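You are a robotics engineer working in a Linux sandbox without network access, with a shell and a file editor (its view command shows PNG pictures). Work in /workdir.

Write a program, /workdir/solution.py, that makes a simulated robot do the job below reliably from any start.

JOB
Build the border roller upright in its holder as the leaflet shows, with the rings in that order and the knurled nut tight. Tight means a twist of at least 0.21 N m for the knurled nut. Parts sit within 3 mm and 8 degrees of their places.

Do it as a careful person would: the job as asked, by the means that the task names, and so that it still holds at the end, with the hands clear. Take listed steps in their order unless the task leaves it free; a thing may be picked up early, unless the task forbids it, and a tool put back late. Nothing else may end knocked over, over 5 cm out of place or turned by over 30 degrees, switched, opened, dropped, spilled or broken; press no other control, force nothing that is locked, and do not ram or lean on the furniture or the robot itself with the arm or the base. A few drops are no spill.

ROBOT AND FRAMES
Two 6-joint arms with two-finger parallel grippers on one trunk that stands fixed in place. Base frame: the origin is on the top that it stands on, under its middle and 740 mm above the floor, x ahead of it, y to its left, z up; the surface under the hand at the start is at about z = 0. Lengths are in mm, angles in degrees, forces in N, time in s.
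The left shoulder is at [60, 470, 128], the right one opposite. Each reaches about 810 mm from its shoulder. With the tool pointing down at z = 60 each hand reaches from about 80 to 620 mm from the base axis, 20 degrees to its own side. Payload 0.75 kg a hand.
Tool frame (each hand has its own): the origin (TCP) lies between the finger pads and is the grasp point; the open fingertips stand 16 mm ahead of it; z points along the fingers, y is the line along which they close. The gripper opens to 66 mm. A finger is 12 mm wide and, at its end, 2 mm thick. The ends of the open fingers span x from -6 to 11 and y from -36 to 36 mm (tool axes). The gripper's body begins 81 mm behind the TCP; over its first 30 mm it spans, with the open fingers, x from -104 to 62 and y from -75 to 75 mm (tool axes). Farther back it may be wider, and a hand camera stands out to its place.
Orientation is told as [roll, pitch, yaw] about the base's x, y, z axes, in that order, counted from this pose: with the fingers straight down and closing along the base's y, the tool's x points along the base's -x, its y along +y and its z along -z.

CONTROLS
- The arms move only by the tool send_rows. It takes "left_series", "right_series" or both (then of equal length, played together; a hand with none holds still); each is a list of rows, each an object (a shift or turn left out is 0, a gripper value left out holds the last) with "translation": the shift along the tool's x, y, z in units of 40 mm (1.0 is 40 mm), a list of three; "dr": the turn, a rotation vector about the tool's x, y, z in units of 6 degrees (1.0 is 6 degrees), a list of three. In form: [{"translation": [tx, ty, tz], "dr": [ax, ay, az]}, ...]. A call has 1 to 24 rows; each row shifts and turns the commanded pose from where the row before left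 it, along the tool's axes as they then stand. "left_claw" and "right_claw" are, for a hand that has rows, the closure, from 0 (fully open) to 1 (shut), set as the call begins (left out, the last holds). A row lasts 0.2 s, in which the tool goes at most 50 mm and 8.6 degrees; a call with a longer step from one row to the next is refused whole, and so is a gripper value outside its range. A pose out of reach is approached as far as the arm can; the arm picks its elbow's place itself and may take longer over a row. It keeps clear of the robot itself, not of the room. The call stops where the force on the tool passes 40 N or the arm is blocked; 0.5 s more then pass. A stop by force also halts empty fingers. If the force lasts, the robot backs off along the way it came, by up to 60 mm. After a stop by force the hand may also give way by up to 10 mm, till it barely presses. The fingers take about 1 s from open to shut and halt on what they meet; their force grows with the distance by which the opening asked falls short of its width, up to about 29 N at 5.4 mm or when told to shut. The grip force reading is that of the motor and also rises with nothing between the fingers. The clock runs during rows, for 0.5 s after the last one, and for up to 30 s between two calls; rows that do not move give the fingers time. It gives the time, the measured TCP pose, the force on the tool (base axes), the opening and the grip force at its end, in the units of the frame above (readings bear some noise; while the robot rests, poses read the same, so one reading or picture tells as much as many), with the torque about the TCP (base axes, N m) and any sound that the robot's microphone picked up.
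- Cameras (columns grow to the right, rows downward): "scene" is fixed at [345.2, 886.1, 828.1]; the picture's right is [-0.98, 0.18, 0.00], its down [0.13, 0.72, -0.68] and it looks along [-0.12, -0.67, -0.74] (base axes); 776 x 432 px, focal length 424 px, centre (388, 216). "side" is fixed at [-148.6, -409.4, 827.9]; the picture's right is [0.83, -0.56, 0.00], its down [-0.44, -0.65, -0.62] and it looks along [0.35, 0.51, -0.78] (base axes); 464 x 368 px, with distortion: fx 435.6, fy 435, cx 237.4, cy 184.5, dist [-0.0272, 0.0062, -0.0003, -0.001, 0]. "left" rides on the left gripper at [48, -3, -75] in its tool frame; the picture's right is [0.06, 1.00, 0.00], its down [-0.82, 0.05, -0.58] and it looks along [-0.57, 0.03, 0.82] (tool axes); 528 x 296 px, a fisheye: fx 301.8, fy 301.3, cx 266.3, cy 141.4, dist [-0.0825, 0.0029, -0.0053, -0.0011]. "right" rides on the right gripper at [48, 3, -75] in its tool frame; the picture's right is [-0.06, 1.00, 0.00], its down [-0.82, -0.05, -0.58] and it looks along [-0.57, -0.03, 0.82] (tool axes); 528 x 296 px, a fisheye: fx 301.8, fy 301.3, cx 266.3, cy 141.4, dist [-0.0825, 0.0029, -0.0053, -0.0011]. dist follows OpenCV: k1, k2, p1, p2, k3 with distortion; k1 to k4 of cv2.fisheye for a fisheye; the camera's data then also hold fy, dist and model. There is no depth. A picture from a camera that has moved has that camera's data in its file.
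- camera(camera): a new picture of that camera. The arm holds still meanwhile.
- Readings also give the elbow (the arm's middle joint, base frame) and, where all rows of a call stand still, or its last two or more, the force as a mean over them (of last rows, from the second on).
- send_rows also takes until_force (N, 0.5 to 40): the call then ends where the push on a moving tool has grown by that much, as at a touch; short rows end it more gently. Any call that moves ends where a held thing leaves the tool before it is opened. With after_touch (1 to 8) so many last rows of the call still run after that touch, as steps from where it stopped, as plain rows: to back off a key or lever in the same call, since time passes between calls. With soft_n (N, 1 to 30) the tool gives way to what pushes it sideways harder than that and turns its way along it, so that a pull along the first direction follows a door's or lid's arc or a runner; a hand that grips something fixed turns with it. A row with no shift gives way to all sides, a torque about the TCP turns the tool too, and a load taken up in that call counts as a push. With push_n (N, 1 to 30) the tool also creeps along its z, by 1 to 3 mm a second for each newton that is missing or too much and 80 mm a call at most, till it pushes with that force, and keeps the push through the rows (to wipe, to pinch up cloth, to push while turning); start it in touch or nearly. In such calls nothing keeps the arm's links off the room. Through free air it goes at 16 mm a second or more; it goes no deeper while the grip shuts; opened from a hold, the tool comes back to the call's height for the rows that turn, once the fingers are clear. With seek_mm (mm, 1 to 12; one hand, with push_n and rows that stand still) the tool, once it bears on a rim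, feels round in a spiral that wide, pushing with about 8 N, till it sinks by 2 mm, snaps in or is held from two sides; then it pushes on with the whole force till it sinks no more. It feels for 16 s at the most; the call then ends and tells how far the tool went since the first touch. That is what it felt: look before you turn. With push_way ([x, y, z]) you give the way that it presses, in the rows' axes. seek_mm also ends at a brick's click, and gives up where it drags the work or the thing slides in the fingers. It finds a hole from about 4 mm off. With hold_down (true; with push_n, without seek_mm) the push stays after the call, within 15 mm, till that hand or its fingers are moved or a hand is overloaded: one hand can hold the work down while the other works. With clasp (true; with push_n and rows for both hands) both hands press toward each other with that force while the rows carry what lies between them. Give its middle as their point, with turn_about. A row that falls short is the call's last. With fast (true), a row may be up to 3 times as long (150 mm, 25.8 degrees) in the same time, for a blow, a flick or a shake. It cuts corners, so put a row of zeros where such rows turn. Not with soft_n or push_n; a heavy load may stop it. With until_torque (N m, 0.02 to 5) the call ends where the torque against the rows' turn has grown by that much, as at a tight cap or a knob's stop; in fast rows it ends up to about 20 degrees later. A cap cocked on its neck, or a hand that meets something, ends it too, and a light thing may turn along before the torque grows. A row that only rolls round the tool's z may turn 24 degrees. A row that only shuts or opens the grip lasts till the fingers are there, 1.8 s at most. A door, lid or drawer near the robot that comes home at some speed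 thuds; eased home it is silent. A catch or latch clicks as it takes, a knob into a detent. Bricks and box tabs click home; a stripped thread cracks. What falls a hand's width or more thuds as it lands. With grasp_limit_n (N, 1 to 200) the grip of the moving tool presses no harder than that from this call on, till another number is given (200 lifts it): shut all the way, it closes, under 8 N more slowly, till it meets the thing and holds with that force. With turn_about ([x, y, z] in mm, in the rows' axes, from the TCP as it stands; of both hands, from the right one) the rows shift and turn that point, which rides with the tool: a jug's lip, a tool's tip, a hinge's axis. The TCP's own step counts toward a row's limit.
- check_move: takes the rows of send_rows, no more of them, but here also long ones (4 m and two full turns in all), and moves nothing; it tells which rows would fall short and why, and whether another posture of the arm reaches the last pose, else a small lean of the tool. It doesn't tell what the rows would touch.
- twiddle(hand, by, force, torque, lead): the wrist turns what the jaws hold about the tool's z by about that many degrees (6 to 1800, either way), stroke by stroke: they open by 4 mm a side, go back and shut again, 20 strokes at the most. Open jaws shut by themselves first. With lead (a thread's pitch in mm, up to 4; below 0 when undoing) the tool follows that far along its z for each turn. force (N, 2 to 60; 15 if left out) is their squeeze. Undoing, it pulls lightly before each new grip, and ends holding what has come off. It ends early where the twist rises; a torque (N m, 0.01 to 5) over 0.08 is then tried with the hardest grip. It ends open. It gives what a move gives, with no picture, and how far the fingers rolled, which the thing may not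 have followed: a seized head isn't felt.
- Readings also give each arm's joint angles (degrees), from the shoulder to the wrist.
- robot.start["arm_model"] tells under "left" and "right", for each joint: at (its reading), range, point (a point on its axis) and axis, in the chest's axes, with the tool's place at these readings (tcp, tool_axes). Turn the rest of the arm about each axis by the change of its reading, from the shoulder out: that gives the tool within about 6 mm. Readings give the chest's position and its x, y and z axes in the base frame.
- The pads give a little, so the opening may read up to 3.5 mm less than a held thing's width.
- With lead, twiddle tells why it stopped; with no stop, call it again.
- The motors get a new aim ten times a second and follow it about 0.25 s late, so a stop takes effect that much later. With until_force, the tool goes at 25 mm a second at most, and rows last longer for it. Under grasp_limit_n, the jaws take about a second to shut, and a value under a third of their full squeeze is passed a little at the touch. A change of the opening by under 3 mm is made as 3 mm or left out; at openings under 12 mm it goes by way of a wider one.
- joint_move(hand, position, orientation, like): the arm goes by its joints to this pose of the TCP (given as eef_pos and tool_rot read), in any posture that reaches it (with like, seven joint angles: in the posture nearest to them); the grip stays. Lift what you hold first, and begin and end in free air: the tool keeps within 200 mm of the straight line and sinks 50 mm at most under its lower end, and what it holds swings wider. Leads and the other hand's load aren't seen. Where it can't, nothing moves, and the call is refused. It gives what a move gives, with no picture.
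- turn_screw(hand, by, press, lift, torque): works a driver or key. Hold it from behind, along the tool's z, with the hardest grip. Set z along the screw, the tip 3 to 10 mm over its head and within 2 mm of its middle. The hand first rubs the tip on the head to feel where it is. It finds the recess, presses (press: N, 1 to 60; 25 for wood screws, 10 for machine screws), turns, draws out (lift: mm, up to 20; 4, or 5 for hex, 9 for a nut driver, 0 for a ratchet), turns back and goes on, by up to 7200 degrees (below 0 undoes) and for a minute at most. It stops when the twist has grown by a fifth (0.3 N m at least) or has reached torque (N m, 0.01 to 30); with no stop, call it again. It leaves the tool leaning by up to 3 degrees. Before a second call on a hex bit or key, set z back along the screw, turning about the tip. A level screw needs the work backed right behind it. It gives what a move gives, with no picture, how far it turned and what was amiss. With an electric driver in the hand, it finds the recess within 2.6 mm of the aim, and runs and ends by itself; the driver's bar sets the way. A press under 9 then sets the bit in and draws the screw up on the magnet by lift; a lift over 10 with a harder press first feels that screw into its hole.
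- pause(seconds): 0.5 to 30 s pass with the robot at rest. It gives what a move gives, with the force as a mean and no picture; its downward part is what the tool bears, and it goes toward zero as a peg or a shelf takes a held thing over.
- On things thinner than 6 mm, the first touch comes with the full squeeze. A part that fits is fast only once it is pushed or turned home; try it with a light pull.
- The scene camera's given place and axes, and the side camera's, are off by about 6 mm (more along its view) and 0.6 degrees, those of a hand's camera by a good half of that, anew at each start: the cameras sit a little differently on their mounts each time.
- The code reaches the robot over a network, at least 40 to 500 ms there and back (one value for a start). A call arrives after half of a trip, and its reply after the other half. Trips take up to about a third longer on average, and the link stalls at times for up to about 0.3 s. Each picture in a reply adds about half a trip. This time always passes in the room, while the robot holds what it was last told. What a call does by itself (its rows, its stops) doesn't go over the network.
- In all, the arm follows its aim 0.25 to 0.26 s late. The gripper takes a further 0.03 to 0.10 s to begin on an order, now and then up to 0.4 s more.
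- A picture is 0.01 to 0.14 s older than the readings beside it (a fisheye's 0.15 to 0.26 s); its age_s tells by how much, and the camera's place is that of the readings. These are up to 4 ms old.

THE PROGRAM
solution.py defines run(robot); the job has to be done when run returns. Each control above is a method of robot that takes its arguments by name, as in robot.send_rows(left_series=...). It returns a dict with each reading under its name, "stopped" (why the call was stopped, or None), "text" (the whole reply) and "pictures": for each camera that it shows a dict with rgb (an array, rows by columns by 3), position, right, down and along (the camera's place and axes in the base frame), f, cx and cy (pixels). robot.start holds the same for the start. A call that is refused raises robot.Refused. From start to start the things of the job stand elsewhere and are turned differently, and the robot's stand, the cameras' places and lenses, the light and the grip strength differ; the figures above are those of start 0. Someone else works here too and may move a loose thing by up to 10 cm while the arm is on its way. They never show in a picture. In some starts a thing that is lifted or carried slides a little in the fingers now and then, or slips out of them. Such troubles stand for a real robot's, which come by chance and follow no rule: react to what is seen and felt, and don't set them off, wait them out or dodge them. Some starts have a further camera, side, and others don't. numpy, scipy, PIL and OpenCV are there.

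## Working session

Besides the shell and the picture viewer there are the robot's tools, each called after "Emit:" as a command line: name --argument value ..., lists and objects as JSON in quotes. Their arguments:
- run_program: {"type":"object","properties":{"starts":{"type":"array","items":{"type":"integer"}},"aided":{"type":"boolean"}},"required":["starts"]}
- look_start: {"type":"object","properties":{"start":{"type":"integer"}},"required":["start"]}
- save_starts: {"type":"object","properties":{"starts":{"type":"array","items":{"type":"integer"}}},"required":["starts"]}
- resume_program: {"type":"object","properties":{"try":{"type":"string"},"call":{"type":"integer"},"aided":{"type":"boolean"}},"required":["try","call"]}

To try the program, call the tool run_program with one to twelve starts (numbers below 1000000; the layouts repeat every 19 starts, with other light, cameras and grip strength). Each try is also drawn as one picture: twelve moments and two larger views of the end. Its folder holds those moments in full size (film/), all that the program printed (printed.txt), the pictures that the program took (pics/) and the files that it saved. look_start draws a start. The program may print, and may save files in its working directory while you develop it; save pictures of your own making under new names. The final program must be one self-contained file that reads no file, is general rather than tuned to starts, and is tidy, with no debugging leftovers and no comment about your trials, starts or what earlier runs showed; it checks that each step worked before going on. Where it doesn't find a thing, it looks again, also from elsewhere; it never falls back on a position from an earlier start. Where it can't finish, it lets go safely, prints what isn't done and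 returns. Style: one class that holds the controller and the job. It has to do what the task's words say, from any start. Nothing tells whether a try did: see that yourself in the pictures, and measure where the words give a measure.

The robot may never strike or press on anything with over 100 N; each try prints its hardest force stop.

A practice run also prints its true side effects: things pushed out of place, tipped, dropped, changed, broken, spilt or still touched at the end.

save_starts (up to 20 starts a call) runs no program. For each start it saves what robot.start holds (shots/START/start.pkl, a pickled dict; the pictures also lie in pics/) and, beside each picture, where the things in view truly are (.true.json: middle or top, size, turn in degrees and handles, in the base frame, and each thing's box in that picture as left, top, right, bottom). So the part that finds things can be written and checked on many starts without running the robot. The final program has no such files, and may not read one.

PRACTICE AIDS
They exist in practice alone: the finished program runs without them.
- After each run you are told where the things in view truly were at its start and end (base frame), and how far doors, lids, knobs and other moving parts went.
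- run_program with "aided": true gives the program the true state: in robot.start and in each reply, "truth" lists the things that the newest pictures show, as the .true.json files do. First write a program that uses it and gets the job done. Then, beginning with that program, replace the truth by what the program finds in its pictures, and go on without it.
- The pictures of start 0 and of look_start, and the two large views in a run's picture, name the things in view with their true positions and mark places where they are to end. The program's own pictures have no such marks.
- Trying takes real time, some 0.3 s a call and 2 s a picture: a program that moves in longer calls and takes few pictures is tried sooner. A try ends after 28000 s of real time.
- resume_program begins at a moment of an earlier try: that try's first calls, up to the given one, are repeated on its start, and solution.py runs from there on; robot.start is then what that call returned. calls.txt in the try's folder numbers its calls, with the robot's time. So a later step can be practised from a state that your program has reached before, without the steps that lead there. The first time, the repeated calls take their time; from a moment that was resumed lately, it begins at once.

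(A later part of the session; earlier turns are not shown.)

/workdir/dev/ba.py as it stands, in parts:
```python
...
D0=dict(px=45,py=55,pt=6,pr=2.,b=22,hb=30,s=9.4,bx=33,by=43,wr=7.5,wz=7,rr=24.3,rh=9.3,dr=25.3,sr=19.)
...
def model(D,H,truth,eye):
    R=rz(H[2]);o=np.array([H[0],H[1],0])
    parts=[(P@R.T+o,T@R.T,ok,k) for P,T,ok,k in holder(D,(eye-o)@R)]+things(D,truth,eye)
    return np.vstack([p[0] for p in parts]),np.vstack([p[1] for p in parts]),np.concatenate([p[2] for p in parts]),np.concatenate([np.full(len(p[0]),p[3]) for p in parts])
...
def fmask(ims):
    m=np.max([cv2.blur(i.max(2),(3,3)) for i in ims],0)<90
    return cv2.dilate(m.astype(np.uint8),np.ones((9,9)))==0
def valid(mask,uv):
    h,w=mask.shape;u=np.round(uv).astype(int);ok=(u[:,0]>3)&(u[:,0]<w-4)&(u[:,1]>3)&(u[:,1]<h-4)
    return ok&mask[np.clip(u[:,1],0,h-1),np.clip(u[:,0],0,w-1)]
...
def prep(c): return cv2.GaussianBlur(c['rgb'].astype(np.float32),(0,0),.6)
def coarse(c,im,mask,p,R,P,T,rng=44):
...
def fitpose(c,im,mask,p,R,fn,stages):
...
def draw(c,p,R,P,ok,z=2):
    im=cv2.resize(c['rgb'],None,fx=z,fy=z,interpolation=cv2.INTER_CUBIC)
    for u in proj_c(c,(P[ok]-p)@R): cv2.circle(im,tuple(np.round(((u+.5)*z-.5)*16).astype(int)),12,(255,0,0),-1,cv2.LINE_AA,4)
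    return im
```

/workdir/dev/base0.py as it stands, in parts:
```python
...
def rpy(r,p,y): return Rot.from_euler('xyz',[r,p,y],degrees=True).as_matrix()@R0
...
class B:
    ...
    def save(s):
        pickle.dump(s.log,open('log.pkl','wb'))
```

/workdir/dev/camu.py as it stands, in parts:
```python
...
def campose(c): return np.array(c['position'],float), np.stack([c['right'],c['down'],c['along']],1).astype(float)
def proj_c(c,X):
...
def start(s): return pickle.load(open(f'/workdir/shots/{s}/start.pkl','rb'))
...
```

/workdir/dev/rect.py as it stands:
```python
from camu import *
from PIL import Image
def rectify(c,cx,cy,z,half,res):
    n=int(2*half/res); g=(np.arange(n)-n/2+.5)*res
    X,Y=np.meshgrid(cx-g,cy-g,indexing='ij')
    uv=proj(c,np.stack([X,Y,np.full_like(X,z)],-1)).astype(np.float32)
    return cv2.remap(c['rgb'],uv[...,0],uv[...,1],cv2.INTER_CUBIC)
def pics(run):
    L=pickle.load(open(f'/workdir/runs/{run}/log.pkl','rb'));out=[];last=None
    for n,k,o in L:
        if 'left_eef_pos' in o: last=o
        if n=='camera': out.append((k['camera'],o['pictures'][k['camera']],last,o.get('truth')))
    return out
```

View /tmp/m.png

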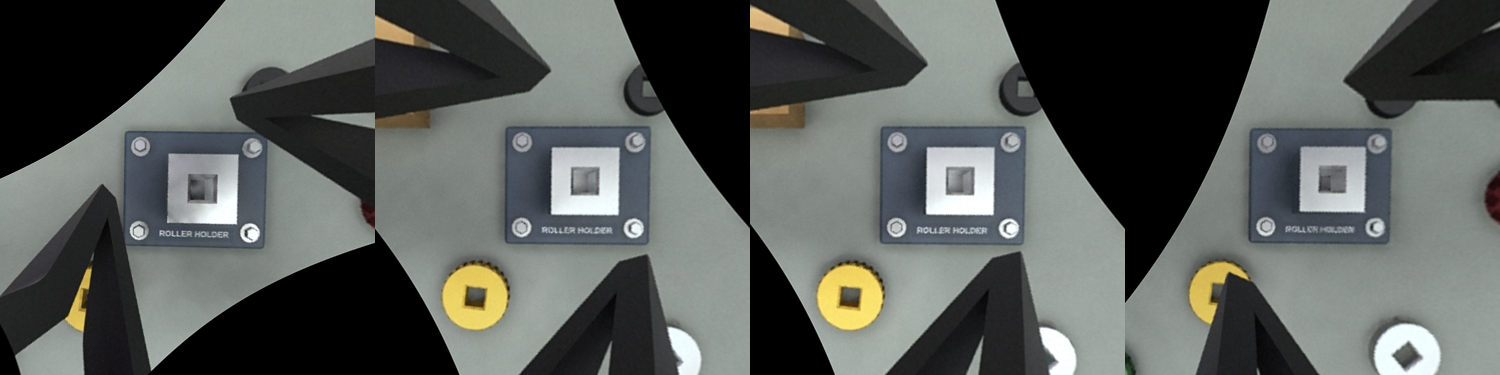

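```bash
cd /workdir/dev; cat > ba_run.py <<'E'
from ba import *
Ps=pics('004_start10');truth0=Ps[0][3]
masks={h:fmask([c['rgb'] for hh,c,_,_ in Ps if hh==h]) for h in('left','right')}
D=dict(D0);H=np.array([330,0,0.])
V=[]
for i,(h,c,rd,tr) in enumerate(Ps):
    im=prep(c);p,R=campose(c)
    tr=[t for t in truth0 if t['name']!='diamond ring' or i<50]
    P,T,ok,K=model(D,H,tr,p);ok&=((P-p)@R)[:,2]>0
    if valid(masks[h],proj_c(c,(P-p)@R))[ok&(K<4)].sum()<90: continue
    p,R=coarse(c,im,masks[h],p,R,P[ok],T[ok])
    V.append(dict(i=i,h=h,c=c,rd=rd,tr=tr,im=im,p=p,R=R))
keys=list(D)
for it in range(4):
    W=[]
    for v in V:
        o=fitpose(v['c'],v['im'],masks[v['h']],v['p'],v['R'],lambda e:model(D,H,v['tr'],e),[(5,range(6)),(4,range(6)),(3,range(6))] if it==0 else [(3,range(6)),(2,range(6))])
        if o is None: continue
        v['p'],v['R'],v['ok'],v['tg'],v['n'],r,K=o;v['inl']=np.mean(np.abs(r)<.6);v['K']=K
        if v['inl']>(.3 if it==0 else .6): W.append(v)
    def res(x):
        Dd=dict(zip(keys,x[:len(keys)]));Hh=x[len(keys):len(keys)+3];y=x[len(keys)+3:].reshape(-1,6);out=[]
        for v,e in zip(W,y):
            P=model(Dd,Hh,v['tr'],v['p'])[0][v['ok']];R=v['R']@Rot.from_rotvec(e[3:]/200).as_matrix()
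            out.append(((proj_c(v['c'],(P-v['p']-e[:3])@R)-v['tg'][v['ok']])*v['n'][v['ok']]).sum(1))
        return np.concatenate(out+[(x[:len(keys)]-[D0[k] for k in keys])/3])
    ng=len(keys)+3;n=[v['ok'].sum() for v in W];S=sparse.lil_matrix((sum(n)+len(keys),ng+6*len(W)));S[:,:ng]=1;a=0
    for j,m in enumerate(n): S[a:a+m,ng+6*j:ng+6*j+6]=1;a+=m
    r=least_squares(res,np.r_[[D[k] for k in keys],H,np.zeros(6*len(W))],jac_sparsity=S,loss='cauchy',f_scale=.4,max_nfev=12,x_scale='jac')
    D=dict(zip(keys,r.x[:len(keys)]));H=r.x[len(keys):ng]
    for v,e in zip(W,r.x[ng:].reshape(-1,6)): v['p']=v['p']+e[:3];v['R']=v['R']@Rot.from_rotvec(e[3:]/200).as_matrix()
    print(it,len(W),len(V),{k:round(float(x),2) for k,x in D.items()},H.round(2),np.median(np.abs(r.fun)),flush=True)
for v in W:
    p0,R0=campose(v['c']);print(v['i'],v['h'],round(v['inl'],2),(v['p']-p0).round(1),Rot.from_matrix(v['R']@R0.T).as_rotvec(degrees=True).round(2),v['rd'][v['h']+'_joint angles'])
pickle.dump([{k:v[k] for k in('i','h','c','rd','p','R','inl','K','ok')} for v in W],open('/tmp/W.pkl','wb'))
ims=[draw(v['c'],v['p'],v['R'],model(D,H,v['tr'],v['p'])[0],v['ok'])[:,130:-130] for v in W[3::9][:4]]
Image.fromarray(np.vstack([np.hstack(ims[:2]),np.hstack(ims[2:4])])).save('/tmp/m.png')
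E
time python3 ba_run.py
```

```text
0 61 61 {'px': 45.04, 'py': 55.14, 'pt': 6.0, 'pr': 1.86, 'b': 22.33, 'hb': 31.65, 's': 9.26, 'bx': 32.01, 'by': 42.06, 'wr': 7.26, 'wz': 7.66, 'rr': 24.22, 'rh': 9.3, 'dr': 25.3, 'sr': 18.57} [3.3003e+02 9.0000e-02 1.3000e-01] 0.2375083539111031
1 61 61 {'px': 45.07, 'py': 55.14, 'pt': 6.14, 'pr': 1.8, 'b': 22.33, 'hb': 32.35, 's': 9.3, 'bx': 32.04, 'by': 42.07, 'wr': 7.32, 'wz': 7.76, 'rr': 24.19, 'rh': 9.3, 'dr': 25.3, 'sr': 18.51} [3.3005e+02 1.1000e-01 1.6000e-01] 0.18459471569878272
2 61 61 {'px': 45.09, 'py': 55.14, 'pt': 6.36, 'pr': 1.82, 'b': 22.31, 'hb': 32.81, 's': 9.3, 'bx': 32.06, 'by': 42.08, 'wr': 7.32, 'wz': 7.97, 'rr': 24.16, 'rh': 9.3, 'dr': 25.3, 'sr': 18.49} [3.3005e+02 1.3000e-01 1.6000e-01] 0.16703715590494128
3 61 61 {'px': 45.1, 'py': 55.13, 'pt': 6.61, 'pr': 1.92, 'b': 22.29, 'hb': 33.16, 's': 9.29, 'bx': 32.06, 'by': 42.07, 'wr': 7.32, 'wz': 8.18, 'rr': 24.16, 'rh': 9.3, 'dr': 25.3, 'sr': 18.49} [3.3005e+02 1.5000e-01 1.5000e-01] 0.1605226555874802
0 left 0.98 [ 6.9  4.3 -4.9] [1.21 1.23 1.16] [71.7, 37.6, 0.0, 67.7, -34.7, 76.9, -64.7]
1 left 0.99 [ 7.   7.1 -9.2] [1.42 1.49 0.57] [62.1, 9.4, 0.0, 105.3, -7.5, 24.2, -174.6]
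2 left 0.99 [ 7.2  7.  -9.3] [1.47 1.5  0.64] [62.3, 9.4, 0.0, 105.5, -8.9, 23.7, -174.5]
3 left 0.95 [ 6.9  2.2 -3.2] [1.14 1.51 0.74] [70.2, 27.3, 0.0, 67.4, -21.8, 86.3, -45.8]
4 left 0.9 [ 6.2  1.7 -2.9] [0.48 1.98 0.19] [56.4, 13.1, 0.0, 82.0, -2.4, 81.3, -49.0]
5 left 0.92 [ 5.2  4.  -5.2] [1.06 1.38 0.86] [66.3, 13.0, 0.0, 95.3, -23.6, 53.5, -71.5]
6 left 0.98 [ 5.2  6.3 -9. ] [1.01 1.96 0.06] [57.3, 8.4, 0.0, 94.2, 4.4, 38.4, -175.1]
7 left 0.98 [ 8.5  2.9 -3. ] [ 0.56  1.71 -0.02] [59.6, 16.3, 0.0, 60.8, -5.6, 107.0, -21.5]
8 left 0.95 [ 4.9  2.4 -5.3] [0.49 2.19 0.16] [57.1, 17.4, 0.0, 58.1, -10.5, 99.3, -77.2]
9 left 0.94 [ 8.9  2.9 -2.1] [1.06 0.91 0.77] [70.6, 27.1, 0.0, 72.3, -21.6, 80.0, -6.3]
10 left 0.86 [ 6.3  2.7 -3.7] [0.96 1.11 0.91] [68.1, 14.4, 0.0, 95.0, -21.1, 60.5, -37.8]
11 left 0.91 [ 2.9  2.9 -6.5] [ 0.91  2.07 -0.16] [53.9, 15.6, 0.0, 67.4, -3.2, 69.4, -131.4]
12 left 0.92 [ 9.9  3.7 -2.1] [0.88 1.1  0.06] [65.6, 17.7, 0.0, 80.1, 3.8, 75.8, 17.6]
13 left 0.92 [ 5.3  2.3 -4.8] [0.59 2.05 0.32] [57.8, 13.6, 0.0, 78.8, -10.0, 74.6, -70.5]
14 left 0.92 [ 3.4  1.3 -5.2] [0.29 1.97 0.18] [51.9, -7.9, 0.0, 101.9, -1.7, 62.7, -79.6]
15 left 0.97 [ 6.2  6.5 -8. ] [ 1.42  1.99 -0.21] [62.9, 18.6, 0.0, 55.2, -3.3, 74.2, -171.0]
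16 left 0.92 [ 5.8  1.5 -2.8] [0.7  1.37 0.48] [62.3, 14.7, 0.0, 93.0, -5.0, 59.9, -37.2]
17 left 0.97 [ 6.5  2.  -3.9] [0.85 1.87 0.31] [65.4, 17.6, 0.0, 61.1, -16.0, 105.9, -53.5]
18 left 0.97 [ 8.3  2.1 -1.6] [0.85 1.25 0.2 ] [64.1, 30.6, 0.0, 62.7, -5.8, 86.0, -13.4]
19 left 0.95 [ 3.3  2.6 -6.2] [ 1.    2.07 -0.38] [58.5, 44.4, 0.0, 13.7, -11.7, 111.3, -102.6]
20 left 0.93 [ 7.6  2.1 -2.1] [0.96 1.03 0.34] [70.6, 36.1, 0.0, 56.6, -9.9, 88.8, -19.3]
21 left 0.93 [ 5.7  2.1 -3.2] [0.87 1.1  0.78] [67.3, 21.3, 0.0, 86.6, -13.0, 54.4, -42.1]
22 left 0.93 [ 3.8  5.7 -7.3] [ 1.61  1.88 -0.16] [66.8, 51.1, 0.0, 14.2, -10.9, 96.4, -144.3]
23 left 0.96 [ 6.2  4.8 -8.1] [1.4  1.73 0.62] [70.0, 16.0, 0.0, 70.5, -25.8, 67.4, -118.6]
24 left 0.86 [11.8  4.9 -3.3] [ 1.03  0.98 -0.01] [73.6, 11.3, 0.0, 86.1, 1.5, 77.8, 30.6]
25 left 0.95 [ 4.8  3.  -3.3] [ 0.86  1.5  -0.3 ] [66.6, 53.5, 0.0, 13.5, -4.5, 116.8, -58.1]
26 left 0.76 [13.8  5.6 -1.2] [1.86 0.31 0.56] [91.0, 18.8, 0.0, 81.6, -14.7, 75.0, 64.0]
27 left 0.92 [11.2  7.1 -2.9] [ 1.35  0.99 -0.75] [68.7, 31.6, 0.0, 47.1, 19.4, 91.9, 79.3]
29 left 0.92 [12.4  3.1  0.4] [1.48 1.07 0.25] [78.7, 49.8, 0.0, 34.1, -11.3, 105.0, 27.7]
30 left 0.96 [ 9.7  2.6 -1.5] [1.04 1.3  0.07] [73.4, 26.6, 0.0, 65.0, -4.6, 91.1, -4.9]
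31 left 0.87 [10.7  6.2 -3.2] [ 1.12  0.87 -0.69] [65.3, 42.3, 0.0, 45.8, 24.5, 85.6, 67.1]
33 left 0.97 [ 8.3  2.5 -3.2] [1.08 1.09 0.19] [77.7, 19.3, 0.0, 65.7, -10.4, 99.9, -17.0]
35 left 0.87 [10.3  6.3 -2.3] [ 1.09  1.08 -0.68] [64.7, 40.7, 0.0, 51.6, 23.7, 88.8, 64.8]
36 left 0.89 [10.6  8.8 -3.6] [ 1.62  0.66 -0.97] [69.1, 59.1, 0.0, 15.3, 22.4, 110.6, 88.0]
38 left 0.89 [11.3  8.8 -2.7] [ 1.51  0.94 -1.05] [69.0, 58.8, 0.0, 16.3, 22.3, 110.5, 87.4]
40 right 0.79 [ 2.5 -6.7 -5.5] [2.06 2.71 0.56] [53.4, 19.8, 0.0, 75.5, -6.4, 76.6, -69.7]
41 right 0.82 [ 1.5 -3.5  1.2] [1.45 2.9  0.68] [65.9, 38.7, 0.0, 53.5, -0.7, 96.0, 49.5]
42 right 0.94 [ 3.4 -7.7 -4.7] [0.94 3.55 1.1 ] [70.7, 32.7, 0.0, 49.7, -22.2, 109.3, -40.3]
43 right 0.94 [ 3.6 -3.5  3.4] [2.14 2.51 0.53] [60.9, 47.9, 0.0, 45.3, 12.7, 94.3, 78.9]
44 right 0.79 [ 1.3 -2.9  2.4] [1.57 2.92 0.52] [66.9, 18.3, 0.0, 76.2, 4.6, 84.4, 36.3]
45 right 0.91 [ 2.9 -2.4  2.1] [1.55 2.13 0.26] [63.8, 36.8, 0.0, 62.5, 7.0, 75.0, 80.3]
46 right 0.82 [ 1.  -6.1 -3.5] [1.71 2.71 0.07] [59.6, 24.4, 0.0, 80.1, -6.5, 71.8, -34.9]
47 right 0.9 [ 0.1 -4.8 -1.4] [1.76 2.79 0.84] [64.0, 16.2, 0.0, 76.8, -3.6, 90.6, 23.8]
48 right 0.95 [ 5.8 -4.5  4.9] [2.98 1.91 0.42] [48.3, 44.6, 0.0, 49.0, 25.7, 91.7, 95.1]
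49 right 0.96 [ 4.4 -5.9  4.3] [2.94 2.23 1.35] [50.3, 60.4, 0.0, 16.3, 23.0, 118.3, 75.4]
50 right 0.9 [ 6.  -5.8 -1.4] [1.53 2.77 0.4 ] [56.4, 48.7, 0.0, 44.5, -6.4, 83.5, 167.9]
51 right 0.97 [ 1.3 -2.6  1.4] [1.74 2.02 0.1 ] [61.4, 20.5, 0.0, 80.9, 2.8, 73.2, 80.5]
52 right 0.98 [ 2.6 -4.9  2.3] [2.03 2.57 1.38] [61.0, 50.4, 0.0, 27.0, 8.7, 115.3, 82.1]
53 right 0.95 [ 5.6 -3.8  1.7] [ 1.75  1.88 -0.4 ] [58.2, 27.1, 0.0, 82.8, 6.1, 60.1, 125.2]
54 right 0.86 [ 7.3 -4.2  0.5] [1.87 2.74 1.57] [52.8, 58.6, 0.0, 14.6, 4.0, 101.8, 156.0]
55 right 0.97 [ 3.3 -3.3  1.4] [1.59 2.15 0.23] [61.1, 25.2, 0.0, 73.9, 0.5, 73.6, 114.4]
56 right 0.92 [ 8.  -8.4 -0.4] [ 1.99  1.77 -0.81] [56.7, 17.5, 0.0, 100.2, -1.0, 39.9, 169.4]
58 right 0.91 [ 5.5 -5.  -0.5] [ 1.12  2.56 -0.4 ] [61.6, 35.3, 0.0, 73.8, -10.8, 67.0, 150.9]
60 right 0.93 [ 5.3 -3.1  3.9] [ 2.82  1.7  -0.41] [49.3, 33.9, 0.0, 76.8, 19.3, 74.2, 92.8]
63 right 0.82 [10.1 -8.8  1.1] [ 2.25  0.94 -1.33] [46.5, 12.2, 0.0, 111.2, 32.5, 27.4, 131.1]
65 right 0.92 [ 0.9 -6.7 -2.8] [1.91 3.19 0.48] [60.7, 38.9, 0.0, 52.3, -11.8, 112.7, -12.6]
66 right 0.89 [ 8.5 -8.9 -1.3] [ 1.62  1.75 -0.93] [58.1, 19.4, 0.0, 99.2, -10.2, 36.5, -175.6]
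67 right 0.88 [ 7.  -8.7 -2.9] [ 1.38  2.51 -0.36] [61.5, 18.9, 0.0, 90.4, -15.9, 54.9, -162.0]
68 right 0.96 [ 6.5 -7.8 -1.7] [ 1.35  2.36 -0.37] [62.4, 19.4, 0.0, 90.3, -14.2, 54.9, -175.0]
69 right 0.96 [ 6.2 -7.8 -1.7] [ 1.31  2.31 -0.4 ] [62.8, 19.4, 0.0, 90.5, -14.5, 54.3, -175.3]
78 right 0.9 [ 0.9 -8.4 -5.9] [ 1.57  3.04 -0.22] [58.8, 12.7, 0.0, 95.9, -19.1, 75.5, -59.7]
real	1m40.044s
user	1m43.836s
sys	0m0.716s
```

View /tmp/m.png

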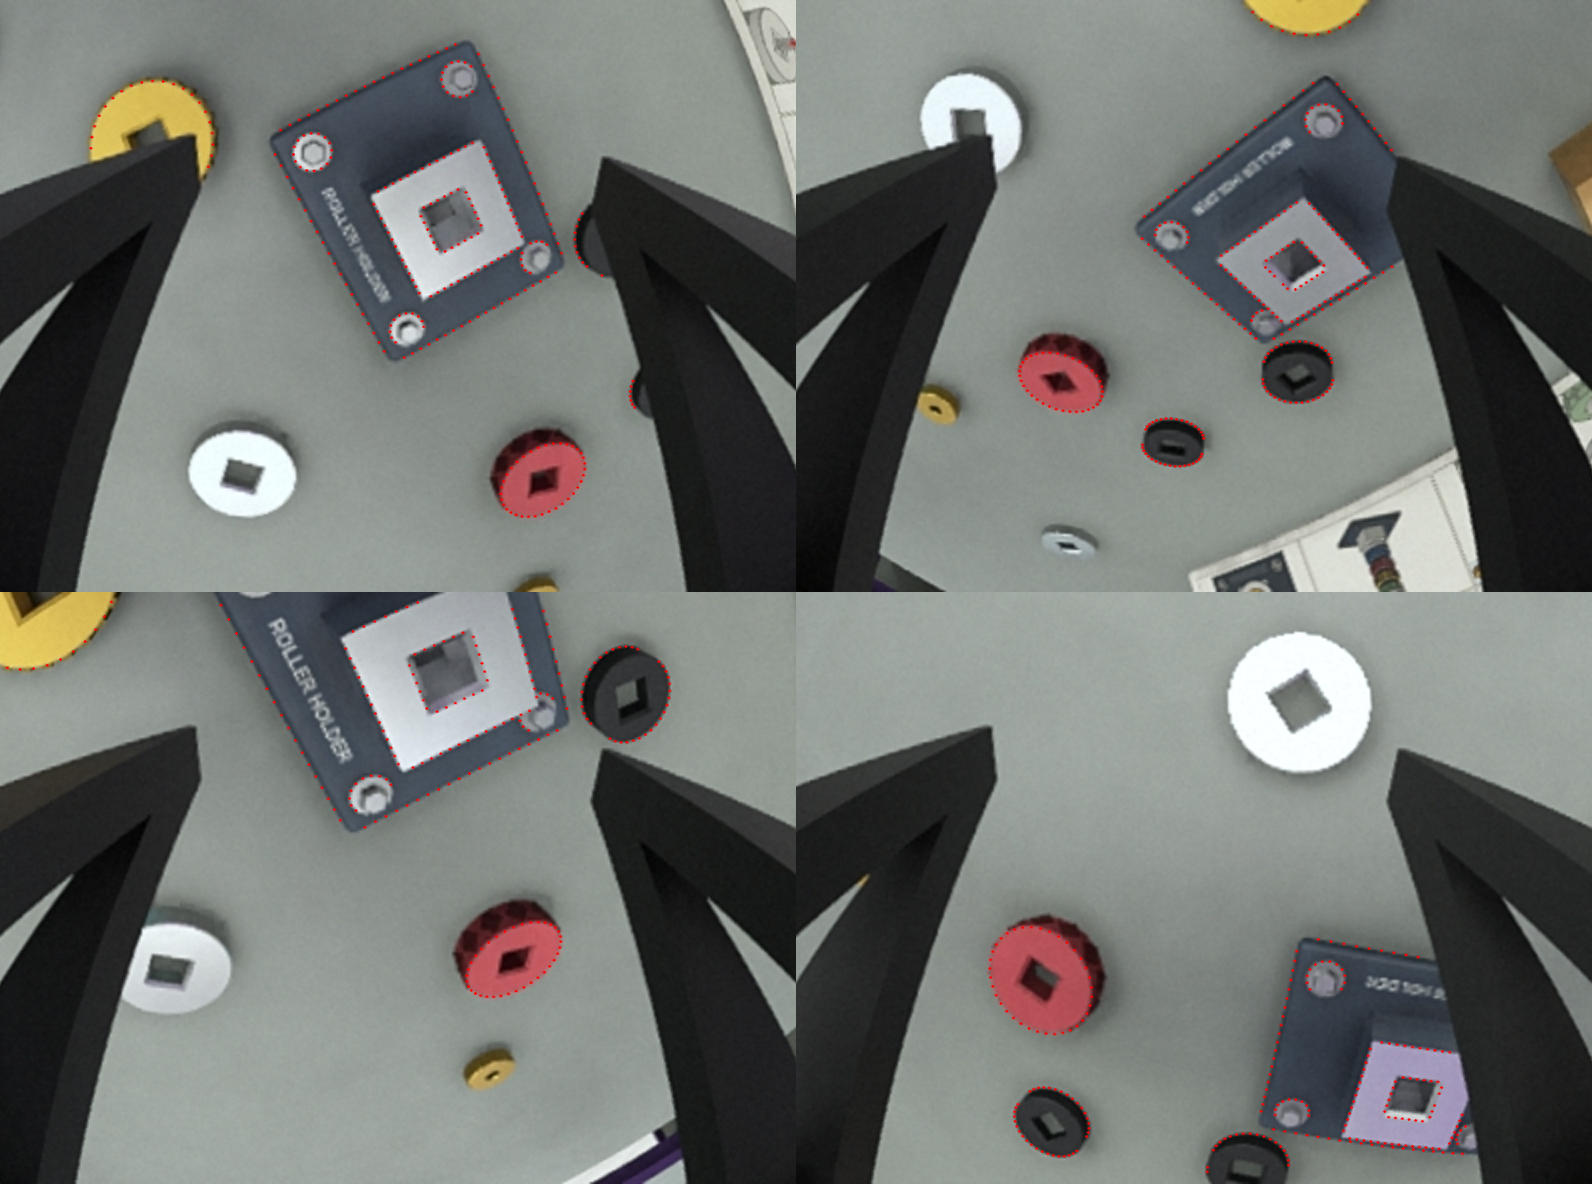

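```bash
cd /workdir/dev; cat > ba_run2.py <<'E'
from ba import *
Ps=pics('004_start10');truth0=Ps[0][3]
masks={h:fmask([c['rgb'] for hh,c,_,_ in Ps if hh==h]) for h in('left','right')}
D={'px': 45.1, 'py': 55.13, 'pt': 6.61, 'pr': 1.92, 'b': 22.29, 'hb': 33.16, 's': 9.29, 'bx': 32.06, 'by': 42.07, 'wr': 7.32, 'wz': 8.18, 'rr': 24.16, 'sr': 18.49};H=np.array([330,0,0.])
W=pickle.load(open('/tmp/W.pkl','rb'));keys=list(D)
for v in W: v['im']=prep(v['c']);v['tr']=[t for t in truth0 if t['name']!='diamond ring' or v['i']<50]
for it in range(6):
    ng=len(keys)+3;A=np.eye(ng)*.01;b=np.zeros(ng);rs=[]
    for v in W:
        v['p'],v['R'],v['ok'],v['tg'],v['n'],r,K=fitpose(v['c'],v['im'],masks[v['h']],v['p'],v['R'],lambda e:model(D,H,v['tr'],e),[(2,range(6))])
        v['inl']=np.mean(np.abs(r)<.6)
        def res(x):
            P=model(dict(zip(keys,x[:len(keys)])),x[len(keys):ng],v['tr'],v['p'])[0][v['ok']];e=x[ng:];R=v['R']@Rot.from_rotvec(e[3:]/200).as_matrix()
            return ((proj_c(v['c'],(P-v['p']-e[:3])@R)-v['tg'][v['ok']])*v['n'][v['ok']]).sum(1)
        x=np.r_[[D[k] for k in keys],H,np.zeros(6)];r=res(x);J=np.array([(res(x+e*1e-3)-r)/1e-3 for e in np.eye(len(x))]).T
        w=1/(1+(r/.4)**2);N=J.T@(J*w[:,None]);g=J.T@(w*r);Ki=np.linalg.inv(N[ng:,ng:]);v['N']=N[ng:,ng:]
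        A+=N[:ng,:ng]-N[:ng,ng:]@Ki@N[ng:,:ng];b+=g[:ng]-N[:ng,ng:]@Ki@g[ng:];rs.append(r)
    dx=-np.linalg.solve(A,b);D={k:D[k]+d for k,d in zip(keys,dx)};H=H+dx[len(keys):]
    print({k:round(float(x),2) for k,x in D.items()},H.round(2).tolist(),np.median(np.abs(np.concatenate(rs))),flush=True)
pickle.dump([{k:v[k] for k in('i','h','c','rd','p','R','inl','K','ok','N')} for v in W],open('/tmp/W2.pkl','wb'))
E
time python3 ba_run2.py
cat > kin.py <<'E'
import numpy as np
from scipy.spatial.transform import Rotation as Rot
def rotm(ax,a):
    K=np.array([[0,-ax[2],ax[1]],[ax[2],0,-ax[0]],[-ax[1],ax[0],0]]);return np.eye(3)+np.sin(a)*K+(1-np.cos(a))*K@K
IDX=[0,1,3,4,5,6]
class Arm:
    def __init__(s,m,chest):
        s.q0=np.array(m['at'])[IDX];s.pt=np.array(m['point'])[IDX]+chest;a=np.array(m['axis'])[IDX];s.ax=a/np.linalg.norm(a,axis=1)[:,None]
        s.tcp=np.array(m['tcp'])+chest;s.R=Rot.from_matrix(np.array(m['tool_axes']).T).as_matrix()
    def fk(s,q,full=False):
        R=np.eye(3);t=np.zeros(3);pts=[];axs=[]
        for p,a,d in zip(s.pt,s.ax,np.radians(q-s.q0)):
            pts.append(R@p+t);axs.append(R@a);M=rotm(a,d);t=t+R@(p-M@p);R=R@M
        if full: return R@s.tcp+t,R@s.R,np.array(pts),np.array(axs)
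        return R@s.tcp+t,R@s.R
E
cat > kfit.py <<'E'
from ba import *
from kin import *
from base0 import rpy
st=start(10);W=pickle.load(open('/tmp/W2.pkl','rb'))
np.set_printoptions(linewidth=200,suppress=True,precision=2)
for h in('left','right'):
    A=Arm(st['arm_model'][h],np.array([0,0,127.9]));V=[v for v in W if v['h']==h]
    E=[];C=[]
    for v in V:
        q=np.array(v['rd'][h+'_joint angles'])[IDX];p,R,pts,axs=A.fk(q,True);pr=np.array(v['rd'][h+'_eef_pos']);Rr=rpy(*v['rd'][h+'_tool_rot'])
        E.append(np.r_[pr-p,Rot.from_matrix(Rr@R.T).as_rotvec(degrees=True)])
        pc,Rc=campose(v['c']);C.append(np.r_[Rr.T@(pc-pr),Rot.from_matrix(Rr.T@Rc).as_rotvec(degrees=True)])
        v['pts'],v['axs'],v['tcp'],v['q']=pts,axs,p,q
    print(h,'fk-vs-reading',np.mean(E,0),np.std(E,0),'cam in tool',np.mean(C,0),np.std(C,0))
    def feats(v,mode):
        pc,Rc=campose(v['c']);pts,axs=v['pts'],v['axs'];J=np.array([np.r_[np.cross(a,pc-p),Rc.T@a*200] for p,a in zip(pts,axs)]).T*np.pi/180
        cols=[J[:,j] for j in range(5)];names=['o1','o2','o3','o4','o5']
        for k in range(3): cols.append(np.r_[Rc[:,k],0,0,0]);names.append('ct%d'%k)
        for k in range(3): cols.append(np.r_[0,0,0,np.eye(3)[k]*200*np.pi/180]);names.append('cr%d'%k)
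        ms=[(1,(pts[1]+pts[2])/2,.8),(2,(pts[2]+pts[4])/2,.8),(4,pts[4]+(v['tcp']-pts[4])*.45,.9)]
        tau=[sum(np.cross(c-pts[j],[0,0,-9.81*m/1000])@axs[j] for l,c,m in ms if l>=j) for j in range(6)];v['tau']=np.array(tau)
        if mode>=1:
            for j in(1,2,3,4): cols.append(J[:,j]*tau[j]);names.append('k%d'%(j+1))
        if mode>=2:
            for j in(3,4): cols.append(J[:,j]*np.tanh(tau[j]/.03));names.append('b%d'%(j+1))
        if mode>=3:
            for k in range(3): cols.append(np.r_[np.eye(3)[k],0,0,0]);names.append('bt%d'%k)
            for k in range(2): a=np.eye(3)[k];cols.append(np.r_[np.cross(a,pc-pts[0]),Rc.T@a*200]*np.pi/180);names.append('br%d'%k)
        y=np.r_[v['p']-pc,Rot.from_matrix(Rc.T@v['R']).as_rotvec()*200]
        return np.array(cols).T,y,names,J
    for mode in range(4):
        X=[];Y=[]
        for v in V:
            F,y,names,J=feats(v,mode);Cv=np.linalg.inv(v['N'])*.25**2*4+np.eye(6)*.1**2;L=np.linalg.cholesky(np.linalg.inv(Cv)).T;X.append(L@F);Y.append(L@y)
        X=np.vstack(X);Y=np.concatenate(Y);x=np.linalg.solve(X.T@X+np.eye(X.shape[1])*.05,X.T@Y)
        r=np.array([feats(v,mode)[1]-feats(v,mode)[0]@x for v in V]);r[:,3:]*=180/np.pi/200
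        print(mode,'chi',np.sqrt(np.mean((X@x-Y)**2)).round(2),'rms',r.std(0),dict(zip(names,x.round(2).tolist())))
        if mode==1:
            for v in V[:18]:
                F,y,_,J=feats(v,mode);print('   ',v['i'],np.linalg.solve(J,y-F@x),v['tau'],v['q'])
E
python3 kfit.py
```

```text
{'px': 45.13, 'py': 55.13, 'pt': 7.99, 'pr': 3.33, 'b': 22.22, 'hb': 33.91, 's': 9.26, 'bx': 32.01, 'by': 41.99, 'wr': 7.31, 'wz': 8.82, 'rr': 24.17, 'sr': 18.49} [329.96, 0.17, 0.08] 0.16130481149962325
{'px': 45.12, 'py': 55.11, 'pt': 8.51, 'pr': 3.79, 'b': 22.19, 'hb': 34.2, 's': 9.25, 'bx': 31.98, 'by': 41.96, 'wr': 7.31, 'wz': 9.08, 'rr': 24.18, 'sr': 18.49} [329.94, 0.23, 0.1] 0.14494774625992765
{'px': 45.11, 'py': 55.09, 'pt': 8.76, 'pr': 4.0, 'b': 22.18, 'hb': 34.33, 's': 9.25, 'bx': 31.97, 'by': 41.94, 'wr': 7.3, 'wz': 9.21, 'rr': 24.18, 'sr': 18.5} [329.93, 0.26, 0.1] 0.14523679674065068
{'px': 45.1, 'py': 55.08, 'pt': 8.88, 'pr': 4.1, 'b': 22.17, 'hb': 34.4, 's': 9.24, 'bx': 31.96, 'by': 41.92, 'wr': 7.3, 'wz': 9.27, 'rr': 24.19, 'sr': 18.5} [329.93, 0.27, 0.11] 0.14617098323920308
{'px': 45.1, 'py': 55.08, 'pt': 8.93, 'pr': 4.14, 'b': 22.17, 'hb': 34.42, 's': 9.24, 'bx': 31.96, 'by': 41.92, 'wr': 7.3, 'wz': 9.3, 'rr': 24.19, 'sr': 18.51} [329.93, 0.28, 0.11] 0.1450092715148228
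{'px': 45.09, 'py': 55.07, 'pt': 8.96, 'pr': 4.16, 'b': 22.16, 'hb': 34.44, 's': 9.24, 'bx': 31.95, 'by': 41.92, 'wr': 7.3, 'wz': 9.32, 'rr': 24.19, 'sr': 18.51} [329.93, 0.28, 0.11] 0.14553561567569728
left fk-vs-reading [ 0.05 -0.04  0.12 -0.01 -0.01  0.02] [0.26 0.15 0.3  0.06 0.05 0.05] cam in tool [ 47.73  -3.13 -74.02 -28.08 -26.47  83.64] [0.38 0.39 0.19 0.07 0.06 0.04]
0 chi 2.62 rms [0.84 0.8  0.64 0.16 0.21 0.12] {'o1': -1.17, 'o2': 0.11, 'o3': -0.4, 'o4': 1.01, 'o5': 2.07, 'ct0': 2.52, 'ct1': 2.52, 'ct2': 5.9, 'cr0': -0.28, 'cr1': -0.38, 'cr2': 1.18}
1 chi 2.3 rms [0.81 0.8  0.44 0.14 0.2  0.11] {'o1': -1.2, 'o2': 0.77, 'o3': 0.1, 'o4': 1.06, 'o5': 2.04, 'ct0': 2.48, 'ct1': 3.16, 'ct2': 4.53, 'cr0': -0.4, 'cr1': -0.38, 'cr2': 1.17, 'k2': -0.06, 'k3': -0.14, 'k4': -0.56, 'k5': -0.51}
    0 [-0.05 -0.12  0.16 -0.05 -0.28 -0.09] [ 0.    8.44  3.7   0.42 -0.06  0.  ] [ 71.7  37.6  67.7 -34.7  76.9 -64.7]
    1 [-0.27 -0.01 -0.01  1.17 -0.09 -1.24] [0.   6.22 4.   0.04 0.52 0.  ] [  62.1    9.4  105.3   -7.5   24.2 -174.6]
    2 [-0.24 -0.01 -0.01  1.15 -0.11 -1.18] [0.   6.22 4.   0.04 0.52 0.  ] [  62.3    9.4  105.5   -8.9   23.7 -174.5]
    3 [-0.12  0.01 -0.1   0.15  0.03 -0.19] [ 0.    7.73  3.8   0.29 -0.02  0.  ] [ 70.2  27.3  67.4 -21.8  86.3 -45.8]
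    4 [-0.19  0.27 -0.39  0.21  0.3  -0.28] [0.   6.46 3.86 0.03 0.05 0.  ] [ 56.4  13.1  82.   -2.4  81.3 -49. ]
    5 [-0.26 -0.1   0.06  0.45 -0.1  -0.53] [0.   6.48 3.9  0.24 0.21 0.  ] [ 66.3  13.   95.3 -23.6  53.5 -71.5]
    6 [-0.16  0.04  0.09  0.53 -0.12 -0.48] [ 0.    6.35  4.23 -0.04  0.5   0.  ] [  57.3    8.4   94.2    4.4   38.4 -175.1]
    7 [-0.27  0.19 -0.25  0.22 -0.01 -0.22] [ 0.    6.58  3.67  0.07 -0.06  0.  ] [ 59.6  16.3  60.8  -5.6 107.  -21.5]
    8 [-0.12  0.13 -0.08  0.13 -0.07  0.01] [0.   6.79 3.77 0.14 0.07 0.  ] [ 57.1  17.4  58.1 -10.5  99.3 -77.2]
    9 [-0.12 -0.08  0.07  0.24 -0.21 -0.16] [ 0.    7.7   3.79  0.28 -0.    0.  ] [ 70.6  27.1  72.3 -21.6  80.   -6.3]
    10 [-0.35 -0.06 -0.12  0.61  0.05 -0.73] [0.   6.49 3.76 0.23 0.11 0.  ] [ 68.1  14.4  95.  -21.1  60.5 -37.8]
    11 [ 0.09  0.35 -0.53 -0.02  0.32 -0.  ] [0.   7.01 4.16 0.04 0.37 0.  ] [  53.9   15.6   67.4   -3.2   69.4 -131.4]
    12 [-0.21  0.03 -0.07  0.35  0.09 -0.31] [ 0.    6.93  3.88 -0.05  0.09  0.  ] [65.6 17.7 80.1  3.8 75.8 17.6]
    13 [-0.26  0.27 -0.31  0.42  0.18 -0.32] [0.   6.65 4.   0.13 0.18 0.  ] [ 57.8  13.6  78.8 -10.   74.6 -70.5]
    14 [-0.45  0.24 -0.16  0.57  0.06 -0.58] [0.   4.5  4.13 0.02 0.31 0.  ] [ 51.9  -7.9 101.9  -1.7  62.7 -79.6]
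    15 [-0.29  0.09 -0.14  0.4   0.03 -0.21] [0.   7.23 4.09 0.04 0.42 0.  ] [  62.9   18.6   55.2   -3.3   74.2 -171. ]
    16 [-0.14  0.07 -0.2   0.38  0.27 -0.39] [0.   6.57 3.82 0.06 0.17 0.  ] [ 62.3  14.7  93.   -5.   59.9 -37.2]
    17 [-0.22  0.2  -0.35  0.04  0.07 -0.31] [ 0.    6.72  3.68  0.21 -0.06  0.  ] [ 65.4  17.6  61.1 -16.  105.9 -53.5]
2 chi 2.27 rms [0.8  0.8  0.44 0.15 0.2  0.11] {'o1': -1.2, 'o2': 0.76, 'o3': 0.1, 'o4': 1.04, 'o5': 2.04, 'ct0': 2.47, 'ct1': 3.16, 'ct2': 4.51, 'cr0': -0.4, 'cr1': -0.37, 'cr2': 1.17, 'k2': -0.06, 'k3': -0.14, 'k4': -0.74, 'k5': -0.59, 'b4': 0.05, 'b5': 0.02}
3 chi 1.43 rms [0.61 0.4  0.36 0.09 0.09 0.06] {'o1': -0.43, 'o2': 0.59, 'o3': 0.78, 'o4': 0.95, 'o5': 1.94, 'ct0': 1.39, 'ct1': 3.09, 'ct2': 5.45, 'cr0': -0.28, 'cr1': -0.14, 'cr2': 0.47, 'k2': -0.03, 'k3': -0.22, 'k4': -0.37, 'k5': -0.2, 'b4': 0.03, 'b5': 0.01, 'bt0': 6.96, 'bt1': 1.75, 'bt2': 0.55, 'br0': -0.34, 'br1': -0.04}
right fk-vs-reading [-0.05  0.07  0.16  0.01  0.   -0.  ] [0.17 0.16 0.3  0.04 0.05 0.05] cam in tool [ 48.43   2.76 -74.47 -26.85 -28.53  90.22] [0.94 1.09 0.31 0.06 0.06 0.03]
0 chi 2.65 rms [0.67 0.46 0.59 0.17 0.13 0.09] {'o1': -1.38, 'o2': -0.53, 'o3': 0.47, 'o4': 3.34, 'o5': 0.01, 'ct0': -0.12, 'ct1': -1.41, 'ct2': 1.87, 'cr0': 0.01, 'cr1': 1.2, 'cr2': -1.79}
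1 chi 1.92 rms [0.69 0.54 0.38 0.11 0.15 0.08] {'o1': -1.36, 'o2': -1.17, 'o3': 0.37, 'o4': 3.31, 'o5': -0.04, 'ct0': 0.06, 'ct1': -1.69, 'ct2': 2.38, 'cr0': 0.02, 'cr1': 1.17, 'cr2': -1.77, 'k2': 0.06, 'k3': 0.06, 'k4': 0.39, 'k5': -0.18}
    40 [-0.16  0.07  0.01  0.25 -0.13 -0.25] [0.   7.17 3.92 0.09 0.11 0.  ] [ 53.4  19.8  75.5  -6.4  76.6 -69.7]
    41 [ 0.12 -0.11  0.19 -0.12 -0.11  0.11] [ 0.    8.53  3.71  0.01 -0.11  0.  ] [65.9 38.7 53.5 -0.7 96.  49.5]
    42 [ 0.09 -0.1   0.22 -0.07 -0.14  0.12] [ 0.    7.99  3.62  0.28 -0.14  0.  ] [ 70.7  32.7  49.7 -22.2 109.3 -40.3]
    43 [ 0.01 -0.73  1.27  0.02 -0.81 -0.22] [ 0.    9.13  3.72 -0.17 -0.1   0.  ] [60.9 47.9 45.3 12.7 94.3 78.9]
    44 [ 0.07  0.13 -0.32 -0.03  0.29  0.13] [ 0.    6.93  3.83 -0.06  0.02  0.  ] [66.9 18.3 76.2  4.6 84.4 36.3]
    45 [ 0.09 -0.22  0.37 -0.04 -0.22  0.04] [ 0.    8.54  3.86 -0.09  0.08  0.  ] [63.8 36.8 62.5  7.  75.  80.3]
    46 [ 0.03  0.07 -0.14  0.03  0.19 -0.04] [0.   7.43 3.76 0.08 0.05 0.  ] [ 59.6  24.4  80.1  -6.5  71.8 -34.9]
    47 [-0.01  0.21 -0.31  0.01  0.15 -0.02] [ 0.    6.67  3.77  0.05 -0.05  0.  ] [64.  16.2 76.8 -3.6 90.6 23.8]
    48 [-0.01 -0.39  0.72 -0.05 -0.49 -0.32] [ 0.    8.96  3.75 -0.34 -0.07  0.  ] [48.3 44.6 49.  25.7 91.7 95.1]
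    49 [ 0.07 -2.81  5.57 -0.77 -2.73 -1.29] [ 0.    9.49  3.51 -0.27 -0.18  0.  ] [ 50.3  60.4  16.3  23.  118.3  75.4]
    50 [-0.   -0.31  0.58  0.02 -0.42  0.1 ] [0.   9.32 3.87 0.09 0.04 0.  ] [ 56.4  48.7  44.5  -6.4  83.5 167.9]
    51 [ 0.11  0.08 -0.15 -0.13  0.06  0.25] [ 0.    7.14  3.83 -0.04  0.07  0.  ] [61.4 20.5 80.9  2.8 73.2 80.5]
    52 [ 0.09 -1.39  2.72 -0.27 -1.57 -0.18] [ 0.    9.1   3.56 -0.11 -0.17  0.  ] [ 61.   50.4  27.    8.7 115.3  82.1]
    53 [-0.03 -0.13  0.26  0.05 -0.3  -0.03] [ 0.    7.64  3.74 -0.07  0.14  0.  ] [ 58.2  27.1  82.8   6.1  60.1 125.2]
    54 [ 0.02 -3.02  5.94 -0.03 -3.18 -0.17] [ 0.    9.65  3.73 -0.05  0.07  0.  ] [ 52.8  58.6  14.6   4.  101.8 156. ]
    55 [ 0.07 -0.06  0.12 -0.12 -0.19  0.16] [ 0.    7.62  3.88 -0.01  0.1   0.  ] [ 61.1  25.2  73.9   0.5  73.6 114.4]
    56 [-0.17  0.03  0.03  0.36 -0.05 -0.48] [0.   6.72 3.69 0.01 0.3  0.  ] [ 56.7  17.5 100.2  -1.   39.9 169.4]
    58 [ 0.1  -0.22  0.39 -0.21 -0.41  0.29] [0.   8.25 3.67 0.13 0.05 0.  ] [ 61.6  35.3  73.8 -10.8  67.  150.9]
2 chi 1.89 rms [0.68 0.54 0.38 0.11 0.15 0.08] {'o1': -1.36, 'o2': -1.17, 'o3': 0.28, 'o4': 3.32, 'o5': -0.04, 'ct0': 0.07, 'ct1': -1.68, 'ct2': 2.39, 'cr0': 0.01, 'cr1': 1.17, 'cr2': -1.77, 'k2': 0.06, 'k3': 0.09, 'k4': 0.57, 'k5': -0.13, 'b4': -0.04, 'b5': -0.02}
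3 chi 1.23 rms [0.37 0.37 0.34 0.08 0.1  0.06] {'o1': -0.92, 'o2': 0.67, 'o3': -0.32, 'o4': 3.28, 'o5': -0.11, 'ct0': 0.66, 'ct1': -1.3, 'ct2': 1.67, 'cr0': 0.02, 'cr1': 1.0, 'cr2': -1.36, 'k2': 0.0, 'k3': 0.1, 'k4': 0.5, 'k5': 0.09, 'b4': -0.03, 'b5': -0.03, 'bt0': 2.25, 'bt1': -3.44, 'bt2': 1.14, 'br0': 0.68, 'br1': -0.42}
real	0m13.349s
user	0m13.182s
sys	0m0.247s
```

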